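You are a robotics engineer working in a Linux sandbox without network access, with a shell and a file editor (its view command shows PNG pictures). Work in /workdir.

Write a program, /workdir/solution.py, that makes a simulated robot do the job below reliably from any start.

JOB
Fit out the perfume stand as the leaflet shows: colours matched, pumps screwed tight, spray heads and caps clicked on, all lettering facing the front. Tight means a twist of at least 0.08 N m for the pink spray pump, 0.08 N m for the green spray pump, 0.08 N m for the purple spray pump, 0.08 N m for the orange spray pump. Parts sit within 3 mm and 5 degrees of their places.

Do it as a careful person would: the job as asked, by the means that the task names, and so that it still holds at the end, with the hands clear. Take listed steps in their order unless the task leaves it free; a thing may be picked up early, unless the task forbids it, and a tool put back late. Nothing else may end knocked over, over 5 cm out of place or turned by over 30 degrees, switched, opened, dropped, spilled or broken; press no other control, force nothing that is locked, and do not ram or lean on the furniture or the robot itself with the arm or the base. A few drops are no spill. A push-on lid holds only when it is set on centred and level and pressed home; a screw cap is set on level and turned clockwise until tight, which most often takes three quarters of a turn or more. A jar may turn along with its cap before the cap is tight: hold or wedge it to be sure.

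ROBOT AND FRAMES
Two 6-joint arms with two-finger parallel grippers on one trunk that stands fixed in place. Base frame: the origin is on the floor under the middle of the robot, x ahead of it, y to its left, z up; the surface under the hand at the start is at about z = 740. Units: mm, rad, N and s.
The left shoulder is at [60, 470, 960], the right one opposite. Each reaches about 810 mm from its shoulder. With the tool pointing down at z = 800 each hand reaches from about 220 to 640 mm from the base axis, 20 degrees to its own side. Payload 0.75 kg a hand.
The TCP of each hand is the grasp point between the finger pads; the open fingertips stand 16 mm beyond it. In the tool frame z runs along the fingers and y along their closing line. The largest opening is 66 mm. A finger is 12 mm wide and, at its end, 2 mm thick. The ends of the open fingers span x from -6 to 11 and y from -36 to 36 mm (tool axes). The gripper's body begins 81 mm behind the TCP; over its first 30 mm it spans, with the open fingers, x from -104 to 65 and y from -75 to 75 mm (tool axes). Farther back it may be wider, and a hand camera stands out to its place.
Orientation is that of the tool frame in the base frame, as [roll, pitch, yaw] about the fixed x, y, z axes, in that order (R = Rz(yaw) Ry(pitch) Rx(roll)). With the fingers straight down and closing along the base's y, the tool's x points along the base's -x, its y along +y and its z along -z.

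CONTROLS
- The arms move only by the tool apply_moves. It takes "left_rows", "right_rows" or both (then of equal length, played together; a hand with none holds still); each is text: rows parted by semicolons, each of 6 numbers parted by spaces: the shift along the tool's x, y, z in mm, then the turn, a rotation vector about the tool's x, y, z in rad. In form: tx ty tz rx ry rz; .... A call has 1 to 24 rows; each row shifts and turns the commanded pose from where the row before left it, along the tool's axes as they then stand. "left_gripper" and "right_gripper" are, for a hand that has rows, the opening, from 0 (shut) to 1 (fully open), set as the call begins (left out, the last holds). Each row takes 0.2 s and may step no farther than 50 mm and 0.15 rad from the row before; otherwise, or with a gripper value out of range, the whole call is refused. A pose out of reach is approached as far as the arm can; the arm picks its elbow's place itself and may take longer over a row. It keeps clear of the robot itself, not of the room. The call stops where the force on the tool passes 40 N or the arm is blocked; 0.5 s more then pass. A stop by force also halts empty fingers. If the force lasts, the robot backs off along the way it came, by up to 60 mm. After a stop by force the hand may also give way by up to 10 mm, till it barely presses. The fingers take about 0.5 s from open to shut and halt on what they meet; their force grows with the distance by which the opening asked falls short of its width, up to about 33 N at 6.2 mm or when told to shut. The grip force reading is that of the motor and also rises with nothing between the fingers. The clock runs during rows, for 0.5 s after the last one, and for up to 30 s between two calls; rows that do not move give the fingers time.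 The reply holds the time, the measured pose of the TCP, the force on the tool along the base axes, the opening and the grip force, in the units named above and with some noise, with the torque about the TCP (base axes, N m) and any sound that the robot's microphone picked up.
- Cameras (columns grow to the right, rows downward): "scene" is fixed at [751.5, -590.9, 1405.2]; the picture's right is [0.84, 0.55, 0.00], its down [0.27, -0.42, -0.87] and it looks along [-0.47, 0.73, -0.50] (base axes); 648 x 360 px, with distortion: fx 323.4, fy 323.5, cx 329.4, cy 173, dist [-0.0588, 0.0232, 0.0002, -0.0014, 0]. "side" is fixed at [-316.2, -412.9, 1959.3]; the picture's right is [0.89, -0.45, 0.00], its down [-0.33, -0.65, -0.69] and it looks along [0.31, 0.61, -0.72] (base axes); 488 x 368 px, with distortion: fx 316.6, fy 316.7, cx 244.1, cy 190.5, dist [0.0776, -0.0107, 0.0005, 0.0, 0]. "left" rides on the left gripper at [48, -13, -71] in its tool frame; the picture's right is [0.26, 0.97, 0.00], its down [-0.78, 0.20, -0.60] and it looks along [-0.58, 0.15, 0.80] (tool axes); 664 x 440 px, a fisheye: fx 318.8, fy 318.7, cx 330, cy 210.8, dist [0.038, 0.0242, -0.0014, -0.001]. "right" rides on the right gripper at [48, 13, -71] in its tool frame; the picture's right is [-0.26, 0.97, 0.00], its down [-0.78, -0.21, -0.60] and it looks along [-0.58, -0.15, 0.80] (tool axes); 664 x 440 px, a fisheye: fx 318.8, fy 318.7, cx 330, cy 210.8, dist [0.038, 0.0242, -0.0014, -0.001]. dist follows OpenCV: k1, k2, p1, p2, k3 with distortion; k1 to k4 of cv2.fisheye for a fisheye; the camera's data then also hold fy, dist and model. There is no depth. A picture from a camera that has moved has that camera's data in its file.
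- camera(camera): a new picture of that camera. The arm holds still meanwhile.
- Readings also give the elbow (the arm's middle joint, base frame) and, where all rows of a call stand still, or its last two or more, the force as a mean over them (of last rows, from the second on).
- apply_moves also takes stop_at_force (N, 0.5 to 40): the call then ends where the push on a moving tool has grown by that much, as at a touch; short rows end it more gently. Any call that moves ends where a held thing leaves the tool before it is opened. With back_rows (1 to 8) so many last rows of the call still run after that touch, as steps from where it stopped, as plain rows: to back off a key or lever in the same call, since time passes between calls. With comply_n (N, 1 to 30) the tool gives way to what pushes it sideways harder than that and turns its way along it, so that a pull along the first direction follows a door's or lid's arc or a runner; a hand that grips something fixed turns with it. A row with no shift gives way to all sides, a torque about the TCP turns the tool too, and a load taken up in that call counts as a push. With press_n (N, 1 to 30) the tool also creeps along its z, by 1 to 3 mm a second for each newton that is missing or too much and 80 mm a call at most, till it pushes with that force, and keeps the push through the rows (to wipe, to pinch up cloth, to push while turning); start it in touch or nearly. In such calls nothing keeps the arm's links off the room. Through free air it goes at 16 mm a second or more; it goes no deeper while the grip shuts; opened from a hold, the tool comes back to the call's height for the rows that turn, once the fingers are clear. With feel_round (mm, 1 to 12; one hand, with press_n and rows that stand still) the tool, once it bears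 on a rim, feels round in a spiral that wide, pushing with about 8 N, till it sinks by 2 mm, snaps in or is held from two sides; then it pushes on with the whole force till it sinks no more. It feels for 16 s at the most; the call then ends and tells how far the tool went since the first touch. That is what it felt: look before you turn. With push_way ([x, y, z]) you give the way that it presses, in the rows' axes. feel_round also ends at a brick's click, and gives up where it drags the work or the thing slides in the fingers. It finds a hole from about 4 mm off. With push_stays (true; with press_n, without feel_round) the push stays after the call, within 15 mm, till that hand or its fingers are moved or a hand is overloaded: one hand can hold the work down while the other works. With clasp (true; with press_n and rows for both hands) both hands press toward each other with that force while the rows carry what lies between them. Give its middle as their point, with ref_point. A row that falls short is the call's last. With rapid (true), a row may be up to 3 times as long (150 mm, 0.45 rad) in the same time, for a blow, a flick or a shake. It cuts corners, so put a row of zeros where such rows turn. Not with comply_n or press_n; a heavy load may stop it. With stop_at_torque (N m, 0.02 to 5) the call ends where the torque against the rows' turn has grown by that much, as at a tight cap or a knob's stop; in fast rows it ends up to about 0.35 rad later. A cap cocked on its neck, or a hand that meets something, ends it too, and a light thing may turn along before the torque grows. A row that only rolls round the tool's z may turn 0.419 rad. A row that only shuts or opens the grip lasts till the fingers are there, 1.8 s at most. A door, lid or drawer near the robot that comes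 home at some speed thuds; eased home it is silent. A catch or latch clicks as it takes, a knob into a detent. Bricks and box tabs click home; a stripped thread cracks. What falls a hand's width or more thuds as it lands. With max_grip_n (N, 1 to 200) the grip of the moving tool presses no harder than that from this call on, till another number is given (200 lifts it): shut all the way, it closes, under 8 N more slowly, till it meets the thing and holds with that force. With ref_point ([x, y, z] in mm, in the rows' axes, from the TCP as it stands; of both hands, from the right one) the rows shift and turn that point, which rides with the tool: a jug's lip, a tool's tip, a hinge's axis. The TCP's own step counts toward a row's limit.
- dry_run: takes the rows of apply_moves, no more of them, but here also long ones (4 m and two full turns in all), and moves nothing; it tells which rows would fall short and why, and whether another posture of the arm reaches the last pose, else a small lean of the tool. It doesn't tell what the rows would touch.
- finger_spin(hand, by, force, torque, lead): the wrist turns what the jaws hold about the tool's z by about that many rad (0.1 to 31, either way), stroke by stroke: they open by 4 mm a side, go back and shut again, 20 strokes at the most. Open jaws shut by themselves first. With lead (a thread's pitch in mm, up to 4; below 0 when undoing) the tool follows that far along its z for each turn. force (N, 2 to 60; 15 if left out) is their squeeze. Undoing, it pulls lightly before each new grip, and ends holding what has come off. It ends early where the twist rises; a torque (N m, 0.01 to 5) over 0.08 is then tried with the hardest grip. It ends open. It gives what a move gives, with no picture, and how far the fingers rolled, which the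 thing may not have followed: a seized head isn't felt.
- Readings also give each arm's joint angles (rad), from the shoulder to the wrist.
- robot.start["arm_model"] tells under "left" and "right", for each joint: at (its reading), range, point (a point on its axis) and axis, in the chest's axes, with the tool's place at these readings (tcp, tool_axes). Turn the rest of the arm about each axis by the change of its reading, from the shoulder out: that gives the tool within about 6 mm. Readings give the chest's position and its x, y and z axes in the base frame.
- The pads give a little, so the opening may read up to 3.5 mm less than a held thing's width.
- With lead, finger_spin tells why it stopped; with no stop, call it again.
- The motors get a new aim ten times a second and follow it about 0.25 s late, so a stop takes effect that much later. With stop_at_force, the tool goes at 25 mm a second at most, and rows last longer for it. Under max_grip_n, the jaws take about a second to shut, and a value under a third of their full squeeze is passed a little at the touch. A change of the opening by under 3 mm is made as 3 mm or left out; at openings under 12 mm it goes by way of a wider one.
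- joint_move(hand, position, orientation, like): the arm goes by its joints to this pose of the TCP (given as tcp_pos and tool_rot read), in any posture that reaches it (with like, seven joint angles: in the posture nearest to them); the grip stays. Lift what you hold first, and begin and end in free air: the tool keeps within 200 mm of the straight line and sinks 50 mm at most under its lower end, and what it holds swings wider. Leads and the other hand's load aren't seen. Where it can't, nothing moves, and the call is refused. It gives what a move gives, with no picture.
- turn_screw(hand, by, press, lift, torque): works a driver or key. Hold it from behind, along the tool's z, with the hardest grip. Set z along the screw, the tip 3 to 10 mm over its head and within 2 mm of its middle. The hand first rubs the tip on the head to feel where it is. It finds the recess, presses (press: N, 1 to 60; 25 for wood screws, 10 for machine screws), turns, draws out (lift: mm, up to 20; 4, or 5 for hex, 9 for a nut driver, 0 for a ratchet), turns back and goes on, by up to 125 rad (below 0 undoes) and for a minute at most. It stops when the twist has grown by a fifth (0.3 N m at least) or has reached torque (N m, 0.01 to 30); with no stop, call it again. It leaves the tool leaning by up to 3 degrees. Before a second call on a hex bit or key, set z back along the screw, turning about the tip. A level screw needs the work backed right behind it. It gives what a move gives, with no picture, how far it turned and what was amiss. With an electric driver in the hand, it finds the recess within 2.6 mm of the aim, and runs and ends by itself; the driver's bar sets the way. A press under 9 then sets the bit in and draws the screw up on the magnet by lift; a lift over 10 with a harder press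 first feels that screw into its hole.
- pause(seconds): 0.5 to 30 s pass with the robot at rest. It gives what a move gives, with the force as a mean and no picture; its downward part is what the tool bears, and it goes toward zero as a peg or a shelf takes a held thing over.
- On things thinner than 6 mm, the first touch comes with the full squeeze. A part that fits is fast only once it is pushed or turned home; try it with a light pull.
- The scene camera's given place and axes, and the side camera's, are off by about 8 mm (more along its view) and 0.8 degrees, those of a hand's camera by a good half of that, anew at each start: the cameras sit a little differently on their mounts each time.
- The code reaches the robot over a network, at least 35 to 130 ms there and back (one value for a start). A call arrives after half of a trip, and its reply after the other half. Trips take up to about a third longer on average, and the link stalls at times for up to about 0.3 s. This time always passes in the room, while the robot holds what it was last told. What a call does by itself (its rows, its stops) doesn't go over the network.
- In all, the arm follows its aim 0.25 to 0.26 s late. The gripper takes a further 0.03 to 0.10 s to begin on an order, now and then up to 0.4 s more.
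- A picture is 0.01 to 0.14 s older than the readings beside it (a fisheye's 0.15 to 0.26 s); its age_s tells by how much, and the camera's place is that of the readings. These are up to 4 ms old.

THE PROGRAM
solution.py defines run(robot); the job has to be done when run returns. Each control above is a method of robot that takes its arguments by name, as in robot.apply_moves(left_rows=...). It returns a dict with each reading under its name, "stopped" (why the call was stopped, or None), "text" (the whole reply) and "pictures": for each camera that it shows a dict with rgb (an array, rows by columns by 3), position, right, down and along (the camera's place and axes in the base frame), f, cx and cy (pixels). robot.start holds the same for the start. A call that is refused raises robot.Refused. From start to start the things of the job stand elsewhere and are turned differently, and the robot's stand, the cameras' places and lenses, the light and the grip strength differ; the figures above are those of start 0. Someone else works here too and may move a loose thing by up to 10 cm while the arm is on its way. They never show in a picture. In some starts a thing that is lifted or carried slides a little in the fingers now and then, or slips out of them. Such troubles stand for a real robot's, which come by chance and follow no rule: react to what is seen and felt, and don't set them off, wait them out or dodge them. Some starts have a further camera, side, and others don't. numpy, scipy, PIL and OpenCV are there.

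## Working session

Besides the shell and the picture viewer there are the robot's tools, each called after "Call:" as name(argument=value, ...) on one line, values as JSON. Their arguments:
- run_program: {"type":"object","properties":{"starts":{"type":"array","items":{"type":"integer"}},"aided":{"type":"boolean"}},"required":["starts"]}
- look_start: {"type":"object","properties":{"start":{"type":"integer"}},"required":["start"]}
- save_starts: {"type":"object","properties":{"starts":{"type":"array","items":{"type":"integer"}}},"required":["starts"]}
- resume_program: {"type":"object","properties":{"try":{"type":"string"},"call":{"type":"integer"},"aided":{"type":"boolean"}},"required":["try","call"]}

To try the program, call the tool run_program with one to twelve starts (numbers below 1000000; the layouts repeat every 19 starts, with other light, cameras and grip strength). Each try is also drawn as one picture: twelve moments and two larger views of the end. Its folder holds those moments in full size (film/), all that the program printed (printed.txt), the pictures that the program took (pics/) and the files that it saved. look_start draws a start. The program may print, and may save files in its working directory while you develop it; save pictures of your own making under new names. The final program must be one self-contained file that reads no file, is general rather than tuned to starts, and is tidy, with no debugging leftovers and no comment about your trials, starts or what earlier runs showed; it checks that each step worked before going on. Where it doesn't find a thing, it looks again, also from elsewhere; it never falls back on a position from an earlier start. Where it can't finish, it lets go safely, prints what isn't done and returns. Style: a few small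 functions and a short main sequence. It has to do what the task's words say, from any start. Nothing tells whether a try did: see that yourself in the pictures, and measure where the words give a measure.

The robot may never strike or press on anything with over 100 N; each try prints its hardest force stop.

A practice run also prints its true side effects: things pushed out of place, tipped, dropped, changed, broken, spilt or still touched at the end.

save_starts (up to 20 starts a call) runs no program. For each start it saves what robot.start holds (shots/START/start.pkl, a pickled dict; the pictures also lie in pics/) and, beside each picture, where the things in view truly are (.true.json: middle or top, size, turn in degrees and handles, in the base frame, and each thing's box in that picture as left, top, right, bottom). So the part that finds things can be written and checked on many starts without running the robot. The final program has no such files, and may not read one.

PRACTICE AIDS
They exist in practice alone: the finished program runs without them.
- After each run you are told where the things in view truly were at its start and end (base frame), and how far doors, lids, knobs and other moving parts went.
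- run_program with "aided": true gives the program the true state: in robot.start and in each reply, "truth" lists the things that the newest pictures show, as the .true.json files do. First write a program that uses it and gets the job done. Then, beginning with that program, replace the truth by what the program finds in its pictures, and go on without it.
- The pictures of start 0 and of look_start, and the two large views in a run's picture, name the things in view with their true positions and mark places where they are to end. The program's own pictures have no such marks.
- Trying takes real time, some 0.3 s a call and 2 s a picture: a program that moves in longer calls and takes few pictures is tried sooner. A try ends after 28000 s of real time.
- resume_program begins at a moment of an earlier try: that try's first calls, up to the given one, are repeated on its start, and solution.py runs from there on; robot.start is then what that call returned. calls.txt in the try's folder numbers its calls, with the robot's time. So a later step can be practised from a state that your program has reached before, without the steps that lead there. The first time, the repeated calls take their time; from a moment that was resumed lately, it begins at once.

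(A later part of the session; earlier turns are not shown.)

```bash
cd /workdir && cat src/h_bench.py src/i_watch.py
```

```text
# ---------------------------------------------------------------- the bench: moving about and looking

def down(heading=0.0, pitch=0.0, roll=0.0, at=(0, 0, 0)):
    """A pose with the fingers down and the camera looking along the heading."""
    return frame(heading * Z, at) @ frame(-pitch * Y) @ frame(roll * X) @ frame(np.pi * Y)


def gaze(point, distance, heading, pitch, roll=0.0):
    """A tool pose from which the camera sees a point clear of the fingers."""
    return down(heading, pitch, roll, point) @ shift(0.24 * distance - 48, 0, 71 - distance)


def leaning(arm, point, angle):
    """A turn about a point that tips a hand above it back towards the shoulder."""
    return frame(rad(angle) * np.cross(unit((point - arm.shoulder) * [1, 1, 0]), Z), point)


class Bench:
    """The arms and all that is known about the things on the table."""

    def __init__(self, robot):
        self.arms = [Arm(robot, side) for side in ('left', 'right')]
        self.parts = {(kind, colour): Part(kind, colour) for kind in STEPS[:4] for colour in COLOURS}
        self.parts['plate', 'gold'] = Part('plate', 'gold')
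        self.stand, self.fixtures, self.views, self.holes, self.holder, self.bare = None, [BASE_PLATE], [], [], [], []
        self.floor, self.out, self.held, self.hold, self.upsets = TABLE + 85, set(self.arms), None, None, 0

    def solids(self, *without):
        return [solid for part in self.parts.values() if part not in without for solid in part.solids()]

    def furniture(self):
        return self.fixtures + ([] if self.stand is None else [carry(self.stand, block(120, 42.5, -30, 0))])

    def room(self, *without):
        return Room(self.floor, self.furniture() + self.solids(self.held, *without))

    def load(self):
        return None if self.held is None else carry(self.hold, self.held.corners[::5])

    def ready_for(self, part):
        """Tells whether all is in place that goes in before a part."""
        return part.kind not in ROUND or self.parts[STEPS[STEPS.index(part.kind) - 1], part.colour].done()

    def shift_stand(self, pose):
        """Takes a new pose of the stand, and moves what is in it along."""
        for part in self.parts.values():
            if part.fitted:
                part.pose = pose @ inv(self.stand) @ part.pose
        self.stand = pose

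    def park(self, arm):
        if arm in self.out:
            arm.follow(route(arm, down(at=(290, 500 * arm.sign, 1020)), self.room(), arm.opening, self.load()))
            self.out.remove(arm)

    def move(self, arm, goal, opening=None, rest=0):
        """Takes a hand to a pose, with the other one out of its way."""
        for other in self.out - {arm}:
            self.park(other)
        self.out.add(arm)
        path = route(arm, goal, self.room(), max(arm.opening, opening or 0), self.load())
        last = path[-2] if len(path) > 1 else arm.joints
        path = [*path[:-1], (last + 3 * path[-1]) / 4, path[-1]]
        arm.follow(path, rest, **({} if opening is None else {arm.side + '_gripper': opening / OPEN}))

    def clearance(self, tool, opening, least):
        """How far above a pose the hand is clear of everything."""
        return max(least, -float(self.room().headroom(tool, opening, self.load())))

    def rise(self, arm, least=20):
        """Lifts a hand straight up until it is clear, or as far as it reaches."""
        tool = arm.tool()
        goals = [shift(z=up) @ tool for up in np.linspace(self.clearance(tool, arm.opening, least), 0, 9)]
        arm.line(next((goal for goal in goals if arm.reaches(goal, -0.04)), tool), 10)

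    def usable(self, arm, poses):
        """Those of some poses that a hand can safely take."""
        poses = np.array(poses)
        poses = poses[arm.reaches(poses, 0.04)]
        return poses[self.room().headroom(poses, OPEN if self.held is None else arm.opening, self.load()) > 0]

    def look(self, arm, poses):
        """A picture from the first of these poses that the hand can get to, or None."""
        for pose in self.usable(arm, poses)[:4]:
            try:
                self.move(arm, pose, OPEN if self.held is None else None, rest=2)
            except NoWay:
                continue
            return self.picture(arm)

    def picture(self, arm):
        view = View(arm)
        view.load = [] if self.held is None else [carry(arm.tool() @ self.hold, corners) for corners, _ in self.held.pieces]
        return view

    def share_seen(self, arm, tool, points):
        """The share of some points that a hand's camera would see from a pose, with the fingers open."""
        view = next(view for view in self.views if view.arm is arm)
        return (view.labels_at(view.lens(carry(inv(tool @ arm.mount()), points))) != LABEL['hidden']).mean()

    def look_along(self, arm, tool, points=None):
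        """Two pictures of the place that a tool pose aims at, from its left and its right, with some points in sight."""
        inward, views = unit((arm.shoulder - tool[:3, 3]) * [1, 1, 0]), []
        for side in (1, -1):
            poses = [shift(*up * Z + pull * inward) @ tool @ shift(-ahead, side * aside, -back)
                     for pull in (0, 25, 60) for back in (55, 75, 100, 130) for aside, ahead, up in SIDE_STEPS]
            if points is not None:
                poses.sort(key=lambda pose: -min(round(5 * self.share_seen(arm, pose, points) - 0.3), 5))
            views.append(self.look(arm, poses))
        if not any(views):
            raise NoWay('the %s hand cannot look there' % arm.side)
        return [view for view in views if view]

    def circle(self, arm, centre, stations):
        """Pictures of a place from many sides. A station is a turn, a pitch, a roll and a distance."""
        bearing = np.arctan2(*(centre - arm.shoulder)[1::-1])
        views = [self.look(arm, [leaning(arm, centre, lean) @ gaze((0, 0, 0), distance + more, bearing + rad(turn), rad(pitch), rad(roll))
                                 for more in (0, 30, 60, 120) for lean in range(0, 50, 5)]) for turn, pitch, roll, distance in stations]
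        return [view for view in views if view]

    def overview(self, arm, height):
        """Pictures of this arm's half of the table."""
        views = [self.look(arm, [down(rad(heading) * arm.sign, rad(pitch), 0, (x, y * arm.sign, height))])
                 for x, y, pitch, heading in OVERVIEW]
        return [view for view in views if view]

    def nearest_arm(self, point):
        return min(self.arms, key=lambda arm: norm(arm.shoulder - point))


SIDE_STEPS = ((28, 15, 0), (28, 15, 25), (28, 0, 20), (28, -15, 0), (10, 30, 10), (10, -10, 0), (15, 0, 45))
OVERVIEW = ((230, 400, 0, 0), (390, 390, 12, 10), (390, 220, 12, 0), (230, 230, 0, 0), (230, 60, 0, 0), (360, 50, 12, -15))
STATIONS = ((0, 0, 0, 290), (60, 0, 0, 230), (100, 0, 20, 250), (45, 30, 0, 270),
            (0, 35, 0, 300), (-45, 25, 0, 260), (-100, 0, -20, 250), (-60, 0, 0, 230))


def calibrate_on_stand(bench):
    """Finds the stand and calibrates both arms on it."""
    for height in (1000, 1060):
        bench.views = [view for arm in bench.arms for view in bench.overview(arm, height)]
        sightings = [found for found in map(spot_stand, bench.views) if found]
        if sightings:
            break
    else:
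        raise Trouble('the stand is not to be seen')
    bench.stand = max(sightings, key=lambda found: found[1][1].hits().sum())[0]
    stand_marks = [edges for _, marks in sightings for edges in marks]
    finger_marks = [finger_edges(view) for view in bench.views]
    bench.stand = calibrate(bench.arms, bench.stand, stand_marks, finger_marks)
    for arm in bench.arms[::-1]:
        for view in bench.circle(arm, bench.stand[:3, 3], STATIONS):
            bench.views.append(view)
            found = spot_stand(view, bench.stand) or spot_stand(view)
            stand_marks += found[1] if found else []
        bench.stand = calibrate(bench.arms, bench.stand, stand_marks, finger_marks)
    for view in bench.views:
        view.place()
    for arm in bench.arms:
        arm.white = white_of([view for view in bench.views if view.arm is arm], bench.stand)


def add_holders(bench):
    """The pumps' rack and the plate's holder, which lie under those parts."""
    pumps = [bench.parts['pump', colour].pose for colour in COLOURS]
    bench.holes = [np.r_[pose[:2, 3], RACK_TOP] for pose in pumps if pose is not None and pose[2, 2] > 0.9]
    if len(bench.holes) > 1:
        a, b = max(itertools.combinations(bench.holes, 2), key=lambda pair: norm(pair[0] - pair[1]))
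        rack = frame(np.arctan2(*(b - a)[1::-1]) * Z, (a + b) / 2 * [1, 1, 0])
        bench.fixtures.append(carry(rack, block(157 - norm(b - a) / 2, 15, TABLE, RACK_TOP)))
    if bench.parts['plate', 'gold'].pose is not None:
        bench.holder = bench.parts['plate', 'gold'].alike()
        bench.fixtures.append(carry(bench.holder[0], block(66, 9, -9, 9)))


def survey(bench):
    """Finds everything on the table."""
    calibrate_on_stand(bench)
    bench.fixtures += find_leaflet(bench.views)
    bench.bare = bare_table(bench.views)
    identify(bench, bench.views, list(bench.parts.values()))
    search(bench)
    add_holders(bench)
    bench.floor = TABLE


# ---------------------------------------------------------------- keeping track of the things

def identify(bench, views, parts, low=WORKSPACE[0], high=WORKSPACE[1]):
    """Looks for parts in pictures, and tells which way round they are."""
    known = {None: [solid for solid in bench.fixtures if solid[:, 2].max() > RACK_TOP + 1]}
    for part in bench.parts.values():
        known.setdefault(part.colour, []).extend([] if part in parts else part.solids())
    find_parts(views, parts, known, low, high)
    for part in parts:
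        if part.pose is not None:
            turn_right_way(views, part, bench.solids(part))
            part.last, part.inspected = part.middle(), False
        note('identify', part.name, None if part.pose is None else (part.pose[:3, 3], part.pose[:3, 2]), part.evidence)


def search(bench, wanted=None):
    """Looks for each lost part from several sides: where it was last, or by its like, and then all over the table."""
    for part in bench.parts.values():
        if part.pose is None and (part is wanted or not part.searches):
            part.searches += 1
            like = [other.last for other in bench.parts.values() if other.kind == part.kind and other.last is not None]
            centre = np.r_[(np.mean(like or [bench.stand[:3, 3]], 0) if part.last is None else part.last)[:2], STAND_TOP]
            views = bench.circle(bench.nearest_arm(centre), centre, np.roll(STATIONS, part.searches, 0)[[0, 1, 3, 4, 6]])
            identify(bench, views, [part], centre - 160, centre + 160)
            if part.pose is None:
                views += [view for arm in bench.arms for view in bench.overview(arm, 1040 - 13 * (part.searches % 6))]
                identify(bench, views, [part])


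def lose(part, why):
    part.pose, part.fitted = None, False
    raise Trouble('the %s %s' % (part.name, why))


def look_at(bench, part, pose):
    """A picture that shows where a pose has a part's mark, as squarely as a hand can manage; or None."""
    points, facing, room, options = carry(pose, part.mark.points), pose[:3, :3] @ part.mark.facing, bench.room(part), []
    spot = points.mean(0)
    points = np.vstack([spot + 12 * RING[::4], spot + 1.3 * (points[::3] - spot)])
    for bearing, out, up in itertools.product(rad(np.arange(0, 360, 30)), (70, 120, 170), (130, 190)):
        eye = spot + up * Z - out * np.array([np.cos(bearing), np.sin(bearing), 0])
        sharpness = unit(eye - spot) @ facing / norm(eye - spot)
        if sharpness > 0.0012 and room.gap(room.tight, np.eye(4), np.linspace(spot, eye, 30)[1:]) > 0:
            for arm, turn, lean in itertools.product(bench.arms, rad([0, -45, 45]), (0, 20, 40)):
                tool = leaning(arm, eye, lean) @ down(bearing + turn) @ shift(*-arm.mount()[:3, 3])
                if arm.reaches(tool, 0.04) and bench.share_seen(arm, tool, points) == 1:
                    options.append((sharpness * (1 if arm in bench.out else 0.6) - 1e-5 * lean, arm, tool))
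    options.sort(key=lambda option: -option[0])
    for arm in dict.fromkeys(arm for _, arm, _ in options):
        view = bench.look(arm, [tool for _, other, tool in options if other is arm])
        if view:
            return view


def inspect(bench, part):
    """Looks at a part from more sides while it is not clear which way round it is."""
    tried = []
    while not part.inspected:
        rivals = [pose for pose, evidence in zip(part.alike(), part.evidence) if evidence > part.evidence[0] - 0.7]
        untried = [pose for pose in rivals if not any(np.allclose(pose, other, atol=0.1) for other in tried)]
        part.inspected = len(rivals) == 1 or not untried
        if not part.inspected:
            tried.append(untried[0])
            view = look_at(bench, part, untried[0])
            turn_right_way([view] if view else [], part, bench.solids(part))
            note('inspect', part.name, bool(view), part.evidence)


def notice_moves(bench, views):
    """Marks as lost the loose parts in whose places the pictures show nothing."""
    for part in bench.parts.values():
        if part.pose is not None and not part.fitted and part is not bench.held:
            points = part.middle() + 0.6 * (carry(part.pose, part.body[::5]) - part.middle())
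            near = [view.past(in_front(view, part, bench.furniture())) for view in views
                    if norm(view.eye[:3, 3] - part.middle()) < 300]
            counts = votes(near, points).sum(1) / len(points)
            if counts[LABEL['wood']] + counts[LABEL['grey']] > 1.5 and counts[LABEL[part.colour]] < 0.02:
                note('gone', part.name, counts)
                part.pose = None


def locate(bench, part, views):
    """Measures a loose part in close pictures."""
    others = [view.past(in_front(view, part, bench.solids(part))) for view in views]
    pose, _ = refine(others, part, part.pose)
    note('locate', part.name, pose[:3, 3] - part.pose[:3, 3], np.degrees(turn_of(pose @ inv(part.pose))), resemblance(others, part, pose))
    if resemblance(others, part, pose) < 0.7:
        lose(part, 'is not where it was')
    part.pose = pose
    part.last = part.middle()
    notice_moves(bench, views)


def measure_hold(bench, views):
    """Measures how the held part sits between the fingers. Gives how far it has moved there."""
    part, before = bench.held, bench.hold
    if part.kind == 'plate':  # The camera sees it edge-on, which tells less than the grasp does.
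        return 0
    alike = bench.solids(*[other for other in bench.parts.values() if other.colour != part.colour or other is part])
    in_hand = [view.past(alike) for view in views]
    for view in in_hand:
        view.eye = view.arm.mount()
    downward = unit(views[0].arm.tool()[2, :3] * [-1, 0, -1])
    axes = frame(np.column_stack([np.cross(Y, downward), Y, downward]), (PAD, 0, part.handle.depth))
    fits = []
    for drop, tilt in itertools.product((0, 4, 8), rad([0, -12, 12])):
        pose, edges, _ = fit(part_edges(in_hand, part.colour, part.pieces), axes @ frame(tilt * Y, drop * Z) @ inv(axes) @ before,
                             [0.01, 0.04, 0.01, 0.7, 0.4, 2], (10, 6, 4, 2, 2), axes)
        fits.append((share_found(edges, 15) - 0.1 * bool(fits), pose))
        if fits[0][0] > 0.6:
            break
    share, pose = max(fits, key=lambda found: found[0])
    note('hold', part.name, (inv(axes) @ pose @ inv(before) @ axes)[:3, 3], np.degrees(turn_of(inv(axes) @ pose @ inv(before) @ axes)), np.round([f[0] for f in fits], 2), sum(e.free.sum() for e in edges), views[0].opening)
    bench.hold = pose if share > 0.4 else before
    for view in views:
        view.load = [carry(view.arm.tool(view.joints) @ bench.hold, corners) for corners, _ in part.pieces]
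    return norm(carry(before, part.corners) - carry(bench.hold, part.corners), axis=1).max()


def fit_stand(bench, views, guess, reaches=(12, 8, 5, 3, 2, 2)):
    """Fits the stand's edges where the parts leave them in sight. Gives its pose and the edges."""
    solids = [carry(guess @ inv(bench.stand), solid) if part.fitted else solid
              for part in bench.parts.values() if part is not bench.held for solid in part.solids()]
    clear = [view.past(solids + view.load) for view in views]
    return fit(stand_edges(clear), guess, [0.002, 0.002, 0.04, 4, 4, 1.5], reaches)[:2]


def measure_stand(bench, views):
    """Measures the stand in close pictures. Tells whether it is still about where it was."""
    pose, edges = fit_stand(bench, views, bench.stand)
    note('stand', pose[:3, 3] - bench.stand[:3, 3], np.degrees(turn_of(pose @ inv(bench.stand))), share_found(edges), sum(e.free.sum() for e in edges))
    if in_sight(edges) > 40 and share_found(edges) < 0.35:
        find_stand_again(bench)
        return False
    bench.shift_stand(frame(yaw_of(pose) * Z, pose[:3, 3]))
    return True


def find_stand_again(bench):
    """Looks for the stand round its last place."""
    centre, arm = bench.stand[:3, 3], next(iter(bench.out))
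    views = bench.circle(arm if bench.held else bench.nearest_arm(centre), centre, STATIONS[::2])
    guesses = [bench.stand] + [guess for view in views
                               for guess in stand_guesses(view, centre, 120, yaw_of(bench.stand) + rad(np.arange(-45, 46, 5)))[:3]]
    fits = [fit_stand(bench, views, guess, (10, 8, 6, 4, 3, 2)) for guess in guesses]
    pose, edges = max(fits, key=lambda found: sum(marks.hits().sum() for marks in found[1]))
    note('stand again', pose[:3, 3] - centre, share_found(edges))
    if share_found(edges) > 0.4:
        bench.shift_stand(frame(yaw_of(pose) * Z, pose[:3, 3]))


def stack_of(bench, colour):
    """The parts of a colour that are in the stand, from the bottom up."""
    return [part for part in bench.parts.values() if part.colour == colour and part.fitted]


def measure_stack(bench, views, colour):
    """Fits a bottle in the stand, with what is on it, to pictures. Tells whether the top part is there, or None if it is hidden."""
    stack = stack_of(bench, colour)
    bottle, pieces = stack[0], [(block(15.9, 15.9, 20, 58.2, 1.3), True)] + (stack[0].pieces[1:] if len(stack) == 1 else [])
    for part in stack[1:]:
        height = carry(inv(bottle.pose), part.pose[:3, 3])[2]
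        pieces = [piece for piece in pieces if piece[0][:, 2].min() < height - 3] + [(c + height * Z, paint) for c, paint in part.top]
    clear = [view.past(view.load + in_front(view, bottle, bench.solids(bench.held, *stack))) for view in views]
    pose, edges, _ = fit(part_edges(clear, colour, pieces), bottle.pose, [0.002, 0.002, 0.02, 1.5, 1.5, 1], (8, 6, 4, 3, 2, 2))
    top = [marks for marks in edges if len(stack) == 1 or marks.points[:, 2].min() > height - 0.1]
    note('stack', stack[-1].name, pose[:3, 3] - bottle.pose[:3, 3], share_found(edges), share_found(top), sum(e.free.sum() for e in top))
    change = pose @ inv(bottle.pose)
    for part in stack if len(views) == 2 else []:
        part.pose = change @ part.pose
    return bool(share_found(top) > 0.25) if in_sight(top) > 12 else None


def confirm_stack(bench, arm, views, colour):
    """Measures a stack. Its top part counts as lost if it is not locked on and further pictures do not show it either."""
    top = stack_of(bench, colour)[-1]
    if measure_stack(bench, views, colour) is False and (top.kind == 'bottle' or not top.done()):
        if not measure_stack(bench, bench.circle(arm, top.middle(), STATIONS[1::2]), colour):
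            lose(top, 'is not in its seat')


def check_plate(bench, plate):
    """A name plate whose upper edge slopes rests on the stand with one end, and counts as loose again."""
    view = look_at(bench, plate, plate.pose)
    views = [view] if view else bench.circle(bench.nearest_arm(plate.middle()), plate.middle(), STATIONS[1::2])
    counts = votes(views, carry(plate.pose, patch(range(-50, 51, 4), (13, 16, 19), 0))).sum(1)
    if counts[LABEL['gold']] + counts[LABEL['wood']] < 0.25 * counts[:-1].sum():
        lose(plate, 'is not in its slot')
    band = patch(range(-50, 51), np.arange(13, 38, 0.5), 0).reshape(101, -1, 3)

    def sharpness(slope):
        profiles = [np.log(view.from_above(carry(plate.pose @ frame(slope * Y), band))[0] + 10).mean(0) for view in views]
        return sum((np.diff(profile, axis=0) ** 2).sum() for profile in profiles)

    slope = max((0, 0.08, -0.08), key=sharpness)
    note('plate', len(views), counts / counts.sum(), [10 * sharpness(s) for s in (0, 0.08, -0.08)])
    plate.pose, plate.fitted = plate.pose @ frame(slope * Y, (-75 * slope, 0, 60 * abs(slope))), not slope
```

```bash
cd /workdir && cat src/c_view.py src/d_stand.py src/e_parts.py
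```

```text
# ---------------------------------------------------------------- pictures

TABLE, STAND_TOP = 740.0, 770.0
FINGER = np.array([[(x, y, z) for x in xs for y in ys] for xs, ys, z in (
    ((-1.2, 8.5), (-0.2, 2), 15.8), ((-22, 20.5), (5.7, 26.5), -42), ((-26, 29), (6.5, 32), -50),
    ((-26, 30), (7, 35), -62), ((-20, 26), (8, 38), -81))])


def fingers(opening):
    """The corners of both fingers' cross sections, from the tip back, in the tool frame."""
    return (FINGER + opening / 2 * Y) * np.array([[1, 1, 1], [1, -1, 1]])[:, None, None]


def sample(image, pixels):
    flat = pixels.reshape(-1, pixels.shape[-2], 2).astype(np.float32)
    out = cv2.remap(image, flat[..., 0], flat[..., 1], cv2.INTER_LINEAR)
    return out.reshape(pixels.shape[:-1] + image.shape[2:])


class View:
    """A picture from a hand's camera."""

    def __init__(self, arm, picture=None):
        picture = picture or arm.robot.camera(camera=arm.side)['pictures'][arm.side]
        self.arm, self.joints, self.opening = arm, arm.joints, arm.opening
        self.focal, self.centre = np.array([picture['f'], picture['fy']]), np.array([picture['cx'], picture['cy']])
        self.bend = np.r_[picture['dist'][::-1], 1]
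        self.image = cv2.GaussianBlur(picture['rgb'].astype(np.float32), (0, 0), 0.7)
        self.labels, self.load = {}, []
        self.place()

    def place(self):
        """Works out where the camera was and which pixels the fingers leave free."""
        self.eye = self.arm.tool(self.joints) @ self.arm.mount()
        free = np.zeros(self.image.shape[:2], np.uint8)
        free[3:-3, 3:-3] = 1
        for finger in carry(inv(self.arm.mount()), fingers(self.opening)):
            for a, b in zip(finger, finger[1:]):
                sections = [self.lens(a + share * (b - a)) for share in np.linspace(0, 1, 5)]
                for pair in zip(sections, sections[1:]):
                    cv2.fillConvexPoly(free, cv2.convexHull(np.vstack(pair).round().astype(np.int32)), 0)
        self.free = cv2.erode(free, np.ones((5, 5))).astype(np.float32)

    def paint(self, mask, solids, value, grow=0):
        """Draws convex solids into a mask."""
        for corners in solids:
            seen = carry(inv(self.eye), corners)
            if (seen[:, 2] > 0.2 * norm(seen, axis=1)).all():
                hull = cv2.convexHull((self.lens(seen) * 8).round().astype(np.int32))
                cv2.fillConvexPoly(mask, hull, value, shift=3)
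                if grow:
                    cv2.polylines(mask, [hull], True, value, 2 * grow, shift=3)
        return mask

    def past(self, solids):
        """This view without the pixels that the solids cover."""
        view = copy.copy(self)
        view.free = self.paint(self.free.copy(), solids, 0, 3)
        return view

    def lens(self, points, zoom=None):
        off = np.hypot(points[..., 0], points[..., 1]) + 1e-9
        angle = np.minimum(np.arctan2(off, points[..., 2]), 1.6)
        scale = angle * np.polyval(self.bend, angle ** 2) / off * (1 + (self.arm.errors[15] if zoom is None else zoom))
        return points[..., :2] * scale[..., None] * self.focal + self.centre

    def project(self, points):
        return self.lens(carry(inv(self.eye), points))

    def ray(self, pixels):
        flat = (np.asarray(pixels, float) - self.centre) / self.focal / (1 + self.arm.errors[15])
        angle = size = norm(flat, axis=-1, keepdims=True) + 1e-9
        for _ in range(8):
            angle = size / np.polyval(self.bend, angle ** 2)
        return np.concatenate([flat / size * np.sin(angle), np.cos(angle)], -1) @ self.eye[:3, :3].T

    def labels_at(self, pixels):
        if not self.labels:
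            self.labels['all'] = labels_of(self.image, self.arm.white)
        column, row = np.moveaxis(np.clip(pixels + 0.5, 0, np.subtract(self.free.shape[::-1], 1)).astype(int), -1, 0)
        return np.where(self.free[row, column] > 0, self.labels['all'][row, column], LABEL['hidden'])

    def from_above(self, grid):
        """The picture and its free pixels at a grid of points."""
        pixels = self.project(grid)
        return sample(self.image, pixels), sample(self.free, pixels) > 0.99


def level_grid(xs, ys, z):
    return np.stack(np.meshgrid(xs, ys, [z], indexing='ij'), -1)[:, :, 0]


def least_squares(residuals, sigma, scale, rounds=3, start=None):
    """Robust Gauss-Newton fit of values expected near zero. Gives the values and their covariance."""
    x = np.zeros(len(sigma)) if start is None else start / sigma
    for _ in range(rounds):
        miss = residuals(x * sigma)
        slope = np.array([residuals((x + 1e-4 * e) * sigma) - miss for e in np.eye(len(x))]) / 1e-4
        change = np.zeros(len(x))
        for _ in range(4):
            weighted = slope / (1 + ((miss + change @ slope) / scale) ** 2)
            normal = weighted @ slope.T + np.eye(len(x))
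            change = -np.linalg.solve(normal, weighted @ miss + x)
        x = x + change
    return x * sigma, inv(normal) * np.outer(sigma, sigma)


class Edges:
    """Where a picture shows the edges on which given points of a model should lie."""

    def __init__(self, view, pose, points, tangents, strength, reach, free=None):
        pixels = view.project(carry(pose, points))
        along = unit(view.project(carry(pose, points + 0.05 * tangents)) - pixels)
        self.view, self.points, self.normals = view, points, along[:, ::-1] * [-1, 1]
        offsets = np.arange(-reach - 2.5, reach + 2.6, 0.5)
        lines = pixels[:, None] + offsets[:, None] * self.normals[:, None]
        profile = sum(sample(view.image, lines + side * along[:, None]) for side in (-1.2, 0, 1.2)) / 3
        power, offsets = strength(profile), offsets[4:-4]
        peaks = np.where((power[:, 1:-1] >= power[:, 2:]) & (power[:, 1:-1] >= power[:, :-2]), power[:, 1:-1], 0)
        best = np.argmax(peaks * np.exp(-0.8 * (offsets[1:-1] / reach) ** 2), 1)
        a, b, c = (power[np.arange(len(best)), best + i] for i in range(3))
        self.offsets = offsets[best + 1] + 0.25 * np.clip((a - c) / (a - 2 * b + c - 1e-9), -1, 1)
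        self.found = pixels + self.offsets[:, None] * self.normals
        self.free = sample(view.free if free is None else free, np.stack([pixels, self.found], 1)).min(1) > 0.99
        self.weights = np.clip((peaks[np.arange(len(best)), best] - 0.04) / 0.12, 0, 1) * self.free

    def misses(self, in_camera, zoom=None):
        return ((self.view.lens(carry(in_camera, self.points), zoom) - self.found) * self.normals).sum(1) * self.weights

    def hits(self):
        return (abs(self.offsets) < 1) & (self.weights > 0.4)


def in_sight(edges):
    return sum(marks.free.sum() for marks in edges)


def share_found(edges, least=1):
    """Of the model's points that are in sight, the share that lies on edges."""
    return sum(marks.hits().sum() for marks in edges) / max(in_sight(edges), least)


def contrast(profile):
    """The step in brightness and in hue across each place of the profiles, relative to the brightness there."""
    inner, outer = profile[:, 2:-6], profile[:, 6:-2]
    step = (outer - inner) / ((outer + inner).mean(2, keepdims=True) / 2 + 15)
    return step.mean(2), norm(step - step.mean(2, keepdims=True), axis=2)


def any_edge(profile):
    bright, hue = contrast(profile)
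    return np.hypot(0.7 * bright, 2 * hue)


def fit(match, pose, sigma, reaches, axes=None):
    """Moves a model onto its edges. Sigma holds the leeway: turns, then shifts, along the axes of a given pose."""
    axes = shift(*pose[:3, 3]) if axes is None else axes

    def moved(x):
        return axes @ frame(x[:3], x[3:]) @ inv(axes) @ pose

    x, sigma = np.zeros(6), np.array(sigma, float)
    for reach in reaches:
        edges = match(moved(x), reach)
        x, spread = least_squares(lambda x: np.concatenate([e.misses(inv(e.view.eye) @ moved(x)) for e in edges]),
                                  sigma, max(reach / 5, 0.5), 1, x)
    return moved(x), match(moved(x), 2), np.sqrt(np.diag(spread))


# ---------------------------------------------------------------- the stand and the calibration on it

POCKETS = np.array([((i - 1.5) * 57, 11, 0) for i in range(4)])
SLOT = np.array([0, -29, 0])


def segments(corners, counts):
    """Points and tangents along a chain of corners."""
    corners = np.array(corners, float)
    lines = [(a + (b - a) * np.arange(1, n + 1)[:, None] / (n + 1), np.tile(unit(b - a), (n, 1)))
             for a, b, n in zip(corners, corners[1:], counts)]
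    return np.concatenate(lines, 1)


def rectangle(centre, x, y, z, counts):
    return segments(centre + np.array([(-x, -y, z), (x, -y, z), (x, y, z), (-x, y, z), (-x, -y, z)]), counts * 2)


RIM = rectangle(0, 120, 42.5, 0, (40, 14))
HOLES = np.concatenate([rectangle(p, 16.5, 16.5, -1.1, (8, 8)) for p in POCKETS]
                       + [rectangle(SLOT, 60.4, 1.6, -0.6, (24, 1))], 1)


def hole_edge(profile):
    return np.maximum(contrast(profile)[0], 0)


def stand_edges(views):
    return lambda pose, reach: [Edges(view, pose, *lines, strength, reach) for view in views
                                for lines, strength in ((RIM, any_edge), (HOLES, hole_edge))]


def stand_guesses(view, centre, span, yaws):
    """Likely poses of the stand, from its dark holes and its grey top in the picture seen from above."""
    xs, ys = (c + np.arange(-span - 135, span + 136, 3.0) for c in centre[:2])
    image, free = view.from_above(level_grid(xs, ys, STAND_TOP))
    free = free.astype(np.float32)
    light = np.log(image.mean(2) + 10)
    dark = (cv2.GaussianBlur(light * free, (0, 0), 6) / (cv2.GaussianBlur(free, (0, 0), 6) + 1e-3) - light)
    warm = (image[..., 0] - image[..., 2]) / (image.max(2) + 5)
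    grey = np.median(warm[free > 0]) - 0.08 - warm if free.any() else warm
    guesses = []
    for yaw in yaws:
        x, y, _ = np.moveaxis(carry(frame(-yaw * Z), level_grid(*[np.arange(-135, 136, 3.0)] * 2, 0)), -1, 0)
        top = (abs(x) < 120) & (abs(y) < 42.5)
        holes = top & ((abs((x + 114) % 57 - 28.5) < 16.5) & (abs(y - 11) < 16.5) | (abs(x) < 60) & (abs(y + 29) < 3))
        pattern = np.where(holes, 1, top * -holes.sum() / (top & ~holes).sum())
        outline = np.where(top, 1, -2.0 * ((abs(x) < 130) & (abs(y) < 52)))
        score = sum(cv2.matchTemplate(np.clip(seen, -top_value, top_value) * free, wanted.astype(np.float32), cv2.TM_CCORR)
                    for seen, top_value, wanted in ((dark, 0.5, pattern), (2 * grey, 0.1, outline)))
        i, j = np.unravel_index(score.argmax(), score.shape)
        guesses.append((score.max(), frame(yaw * Z, (xs[i + 45], ys[j + 45], STAND_TOP))))
    return [pose for _, pose in sorted(guesses, key=lambda guess: -guess[0])]


def spot_stand(view, near=None):
    """The stand as one picture shows it, with its edges, or None."""
    guesses = (stand_guesses(view, (400, 20), 260, rad(np.arange(0, 360, 6)))[:6] if near is None else
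               stand_guesses(view, near[:3, 3], 45, yaw_of(near) + rad(np.arange(-9, 10, 3)))[:2])
    fits = [fit(stand_edges([view]), guess, [0.05] * 3 + [15] * 3, (8, 6, 4, 3, 2, 2)) for guess in guesses]
    pose, (rim, holes), _ = max(fits, key=lambda found: sum(edges.hits().sum() for edges in found[1]))
    if holes.hits().sum() > max(70, 0.6 * holes.free.sum()) and rim.hits().sum() > max(30, 0.5 * rim.free.sum()):
        return pose, (rim, holes)


def finger_edges(view):
    """The outline of the open fingers, which ties the camera to the tool."""
    outline = segments([(-23.1, 6.04, -45), (-1.16, -0.19, 15.75), (8.5, -0.19, 15.75)], (24, 3))
    outline = np.concatenate([outline, segments([(8.5, 1.99, 15.8), (15.1, 15.4, -16)], [16])], 1)
    points = np.vstack([(outline[0] + view.opening / 2 * Y) * (1, side, 1) for side in (1, -1)])
    tangents = np.vstack([outline[1] * (side, 1, side) for side in (1, -1)])
    tool, everywhere = view.arm.tool(view.joints), np.ones_like(view.free)
    first = Edges(view, tool, points, tangents, any_edge, 2, everywhere)
    shifts = np.array(list(itertools.product(np.arange(-9, 9.1), np.arange(-9, 9.1), np.arange(-16, 16.1, 2))))
    pixels = view.lens(carry(inv(view.arm.mount()), points) + shifts[:, None])
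    light = np.log(cv2.GaussianBlur(view.image.mean(2), (0, 0), 1.5) + 10)
    score = abs(sample(light, pixels + 2.5 * first.normals) - sample(light, pixels - 2.5 * first.normals)).clip(0, 0.5).sum(1)
    guess = shift(*view.eye[:3, :3] @ shifts[score.argmax()]) @ tool
    return fit(lambda pose, reach: [Edges(view, pose, points, tangents, any_edge, reach, everywhere)],
               guess, [0.008] * 3 + [3] * 3, (5, 4, 3, 2))[1][0]


ERROR_SIZES = np.r_[rad([1, 1, 1, 2.5, 2.5, 2.5]), 1, 1, 4, 6, 6, 8, rad([0.6] * 3), 0.006]


def calibrate(arms, stand, stand_marks, finger_marks):
    """Finds the arms' errors and the stand's pose that explain all the edges. Gives that pose."""
    def placed(x):
        return frame((yaw_of(stand) + x[-1]) * Z, (*stand[:2, 3] + x[-3:-1], STAND_TOP))

    def misses(x):
        errors = dict(zip(arms, x[:-3].reshape(len(arms), -1)))
        out = []
        for edges in stand_marks + finger_marks:
            arm = edges.view.arm
            thing = inv(arm.tool(edges.view.joints, errors[arm])) @ placed(x) if edges in stand_marks else np.eye(4)
            out.append(edges.misses(inv(arm.mount(errors[arm])) @ thing, errors[arm][15]))
        return np.concatenate(out) / 2

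    sigma = np.r_[np.tile(ERROR_SIZES, len(arms)), 50, 50, 0.3]
    x = np.r_[np.concatenate([arm.errors for arm in arms]), 0, 0, 0]
    for scale in (20, 3, 0.4):
        x = least_squares(misses, sigma, scale, 2, x)[0]
    for arm, errors in zip(arms, x[:-3].reshape(len(arms), -1)):
        arm.errors = errors
    return placed(x)


# ---------------------------------------------------------------- the parts and how they look

COLOURS = ('pink', 'green', 'purple', 'orange')
STEPS = ('bottle', 'pump', 'head', 'cap', 'plate')
ROUND = STEPS[1:4]
RING = np.column_stack([f(np.arange(32) * np.pi / 16) for f in (np.cos, np.sin, np.zeros_like)])


def drum(radius, low, high, bevel=0.0):
    return np.vstack([r * RING + z * Z for r, z in ((radius - bevel, low), (radius, low + bevel),
                                                    (radius, high - bevel), (radius - bevel, high))])


def block(x, y, low, high, bevel=0.0):
    half, signs = np.array([x, y, (high - low) / 2]), np.array(list(itertools.product((-1, 1), repeat=3)))
    return np.vstack([signs * (half - bevel * (1 - axis)) for axis in np.eye(3)]) + (low + high) / 2 * Z


# Convex pieces of each kind of part, and whether they are painted. The front is towards -y.
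PIECES = {
    'bottle': [(block(15.9, 15.9, 0, 58.2, 1.3), True), (drum(7.5, 58.2, 70, 0.8), False)],
    'pump': [(drum(12.3, 0, 2), True), (drum(9.6, 2, 14.8, 0.7), True), (drum(5, 14.8, 17.8), True),
             (drum(1.9, 17.8, 27, 0.3), False), (drum(3.2, -11, 0), False), (drum(1.5, -48, -11), False)],
    'head': [(drum(6.2, 0, 14.2, 0.5), True)],
    'cap': [(drum(13.1, 0, 39.4, 1.0), True)],
    'plate': [(block(60, 1.5, 0, 22), True)],
}


def outlines(view, pose, pieces, spacing=3.0):
    """Points and tangents on each piece's outline that no other piece hides, and the outlines in pixels."""
    eye = carry(inv(pose), view.eye[:3, 3])
    chains, polygons = [], []
    for corners, _ in pieces:
        ahead = unit(corners.mean(0) - eye)
        across = unit(np.cross(ahead, (0.6, 0.7, 0.1)))
        flat = (corners - eye) @ np.array([across, np.cross(ahead, across)]).T / ((corners - eye) @ ahead)[:, None]
        hull = cv2.convexHull((flat * 320).astype(np.float32), clockwise=True, returnPoints=False)[:, 0]
        loop = np.r_[hull, hull[0]]
        length = np.r_[0, np.cumsum(norm(np.diff(flat[loop], axis=0), axis=1))] * 320
        at = np.linspace(0, length[-1], int(length[-1] / spacing) + 6, endpoint=False)
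        side = np.searchsorted(length, at, 'right') - 1
        edges = corners[loop[side + 1]] - corners[loop[side]]
        points = corners[loop[side]] + edges * ((at - length[side]) / np.diff(length)[side])[:, None]
        chains.append((points, unit(edges)))
        polygons.append(view.project(carry(pose, points)).astype(np.float32))
    seen = []
    for i, (points, tangents) in enumerate(chains):
        keep = np.ones(len(points), bool)
        for j, (corners, painted) in enumerate(pieces):
            low, high = corners[:, 2].min(), corners[:, 2].max()
            behind = (eye[2] > high) if pieces[i][0][:, 2].mean() > high else (eye[2] < low)
            if j != i and not (behind and painted != pieces[i][1]):
                keep &= np.array([cv2.pointPolygonTest(polygons[j], tuple(map(float, p)), True) < -1.5 for p in polygons[i]])
        seen.append((points[keep], tangents[keep]))
    return seen, polygons


# Name, range of hue, least saturation and least brightness. Later lines overrule earlier ones.
TINTS = (('glare', 0, 360, -1, 240), ('glare', 170, 350, 0.09, 200), ('wood', 24, 60, 0.13, 0), ('gold', 35, 56, 0.43, 0),
         ('pink', 315, 365, 0.24, 0), ('green', 85, 170, 0.24, 0), ('purple', 245, 298, 0.24, 0),
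         ('orange', 5, 23, 0.42, 0), ('orange', 5, 31, 0.62, 0), ('orange', 5, 35, 0.43, 215))
PALE_TINTS = (('wood', 45, 90, 0.06, 0), ('green', 125, 185, 0.12, 0), ('purple', 260, 297, 0.12, 0), ('pink', 297, 355, 0.08, 0))
LABEL = {name: i for i, name in enumerate([*COLOURS, 'gold', 'wood', 'grey', 'glare', 'hidden'])}


def sorted_by_tint(colours, white, tints, otherwise):
    hue, saturation, value = np.moveaxis(cv2.cvtColor((colours / white).astype(np.float32), cv2.COLOR_RGB2HSV), -1, 0)
    labels, brightness = np.full(hue.shape, LABEL[otherwise], np.uint8), colours.max(-1)
    saturation[saturation * value < 7] = 0
    for name, low, high, least, dimmest in tints:
        labels[((hue - low) % 360 < high - low) & (saturation > least) & (brightness > dimmest)] = LABEL[name]
    return labels


def labels_of(colours, white):
    """Sorts pixels by hue and saturation. Overexposed ones have lost the camera's colour cast."""
    labels = sorted_by_tint(colours, white, TINTS, 'grey')
    return np.where(labels == LABEL['glare'], sorted_by_tint(colours, 1, PALE_TINTS, 'glare'), labels)


def white_of(views, stand):
    """The colour that the grey top of the stand has in these pictures."""
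    grid = carry(stand, level_grid(np.arange(-115, 115, 3), np.r_[-38, -35, -22, -18, -14, -10, 34, 38], 0))
    colours = np.vstack([image[free] for image, free in (view.from_above(grid) for view in views)])
    return np.median(colours / colours.mean(1, keepdims=True), 0)


def paint_edge(view, colour, painted):
    def strength(profile):
        labels = labels_of(profile, view.arm.white)
        own, other = labels == LABEL[colour], (labels < LABEL['wood']) & (labels != LABEL[colour])
        inside, outside = own[:, :-8] | own[:, 2:-6], own[:, 8:]
        shining = (labels[:, :-8] == LABEL['glare']) & (labels[:, 8:] != LABEL['glare'])
        gate = np.select([outside, inside, shining], [0.1, 1, 0.7], 0.3) if painted else np.where(own[:, :-8], 0.1, 0.6)
        return np.minimum(any_edge(profile), 0.25 + 0.2 * any_edge(profile)) * gate * ~other[:, :-8]
    return strength


def part_edges(views, colour, *models):
    return lambda pose, reach: [Edges(view, pose, points, tangents, paint_edge(view, colour, painted), reach)
                                for view in views for pieces in models
                                for (points, tangents), (_, painted) in zip(outlines(view, pose, pieces)[0], pieces)
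                                if len(points)]


def patch(xs, zs, y):
    return np.array([(x, y, z) for x in xs for z in zs])


def disc(radius):
    return np.vstack([RING[::4] * 0.2, RING[::2] * 0.5, RING[1::2] * 0.75, RING]) * radius


# What tells apart the poses of a part that have the same outline: the step from one such pose to the next and
# their number; then the place, facing and size of the mark (a label, an opening or lettering), and its contrast.
Mark = collections.namedtuple('Mark', 'step count points facing size contrast')
MARKS = {'bottle': Mark(frame(np.pi / 2 * Z), 4, patch(np.linspace(-9, 9, 6), [23, 26, 29, 41, 45, 49], -15.9), -Y, 20, 0),
         'pump': Mark(np.eye(4), 1, disc(9), -Z, 0, 1),
         'head': Mark(frame(np.pi * X, 14.2 * Z), 2, disc(4), -Z, 8, 0.1),
         'cap': Mark(frame(np.pi * X, 39.4 * Z), 2, disc(10), -Z, 20, 0.14),
         'plate': Mark(frame(np.pi * Z), 2, patch(np.linspace(-45, 45, 46), [11.5, 13, 14.5], -1.5), -Y, 8, 0.1)}


class Part:
    """A loose part. Its pose is None until it has been seen."""

    def __init__(self, kind, colour):
        self.kind, self.colour, self.name = kind, colour, '%s %s' % (colour, kind)
        self.pieces, self.mark, self.pose, self.fitted = PIECES[kind], MARKS[kind], None, False
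        self.corners = np.vstack([corners for corners, _ in self.pieces])
        self.top = [(block(60, 1.5, 9, 22), True)] if kind == 'plate' else self.pieces[:4]
        self.body = np.vstack([corners for corners, painted in self.top if painted])
        self.evidence, self.inspected, self.last, self.handle = np.zeros(self.mark.count), False, None, None
        self.searches, self.mishaps, self.moves, self.turned, self.tight = 0, 0, 0, 0.0, False

    def done(self):
        return self.fitted and (self.tight or self.kind != 'pump')

    def solids(self):
        return [] if self.pose is None else [carry(self.pose, corners) for corners, _ in self.pieces]

    def middle(self):
        return carry(self.pose, self.body.mean(0))

    def alike(self):
        return [self.pose @ np.linalg.matrix_power(self.mark.step, k) for k in range(self.mark.count)]
```

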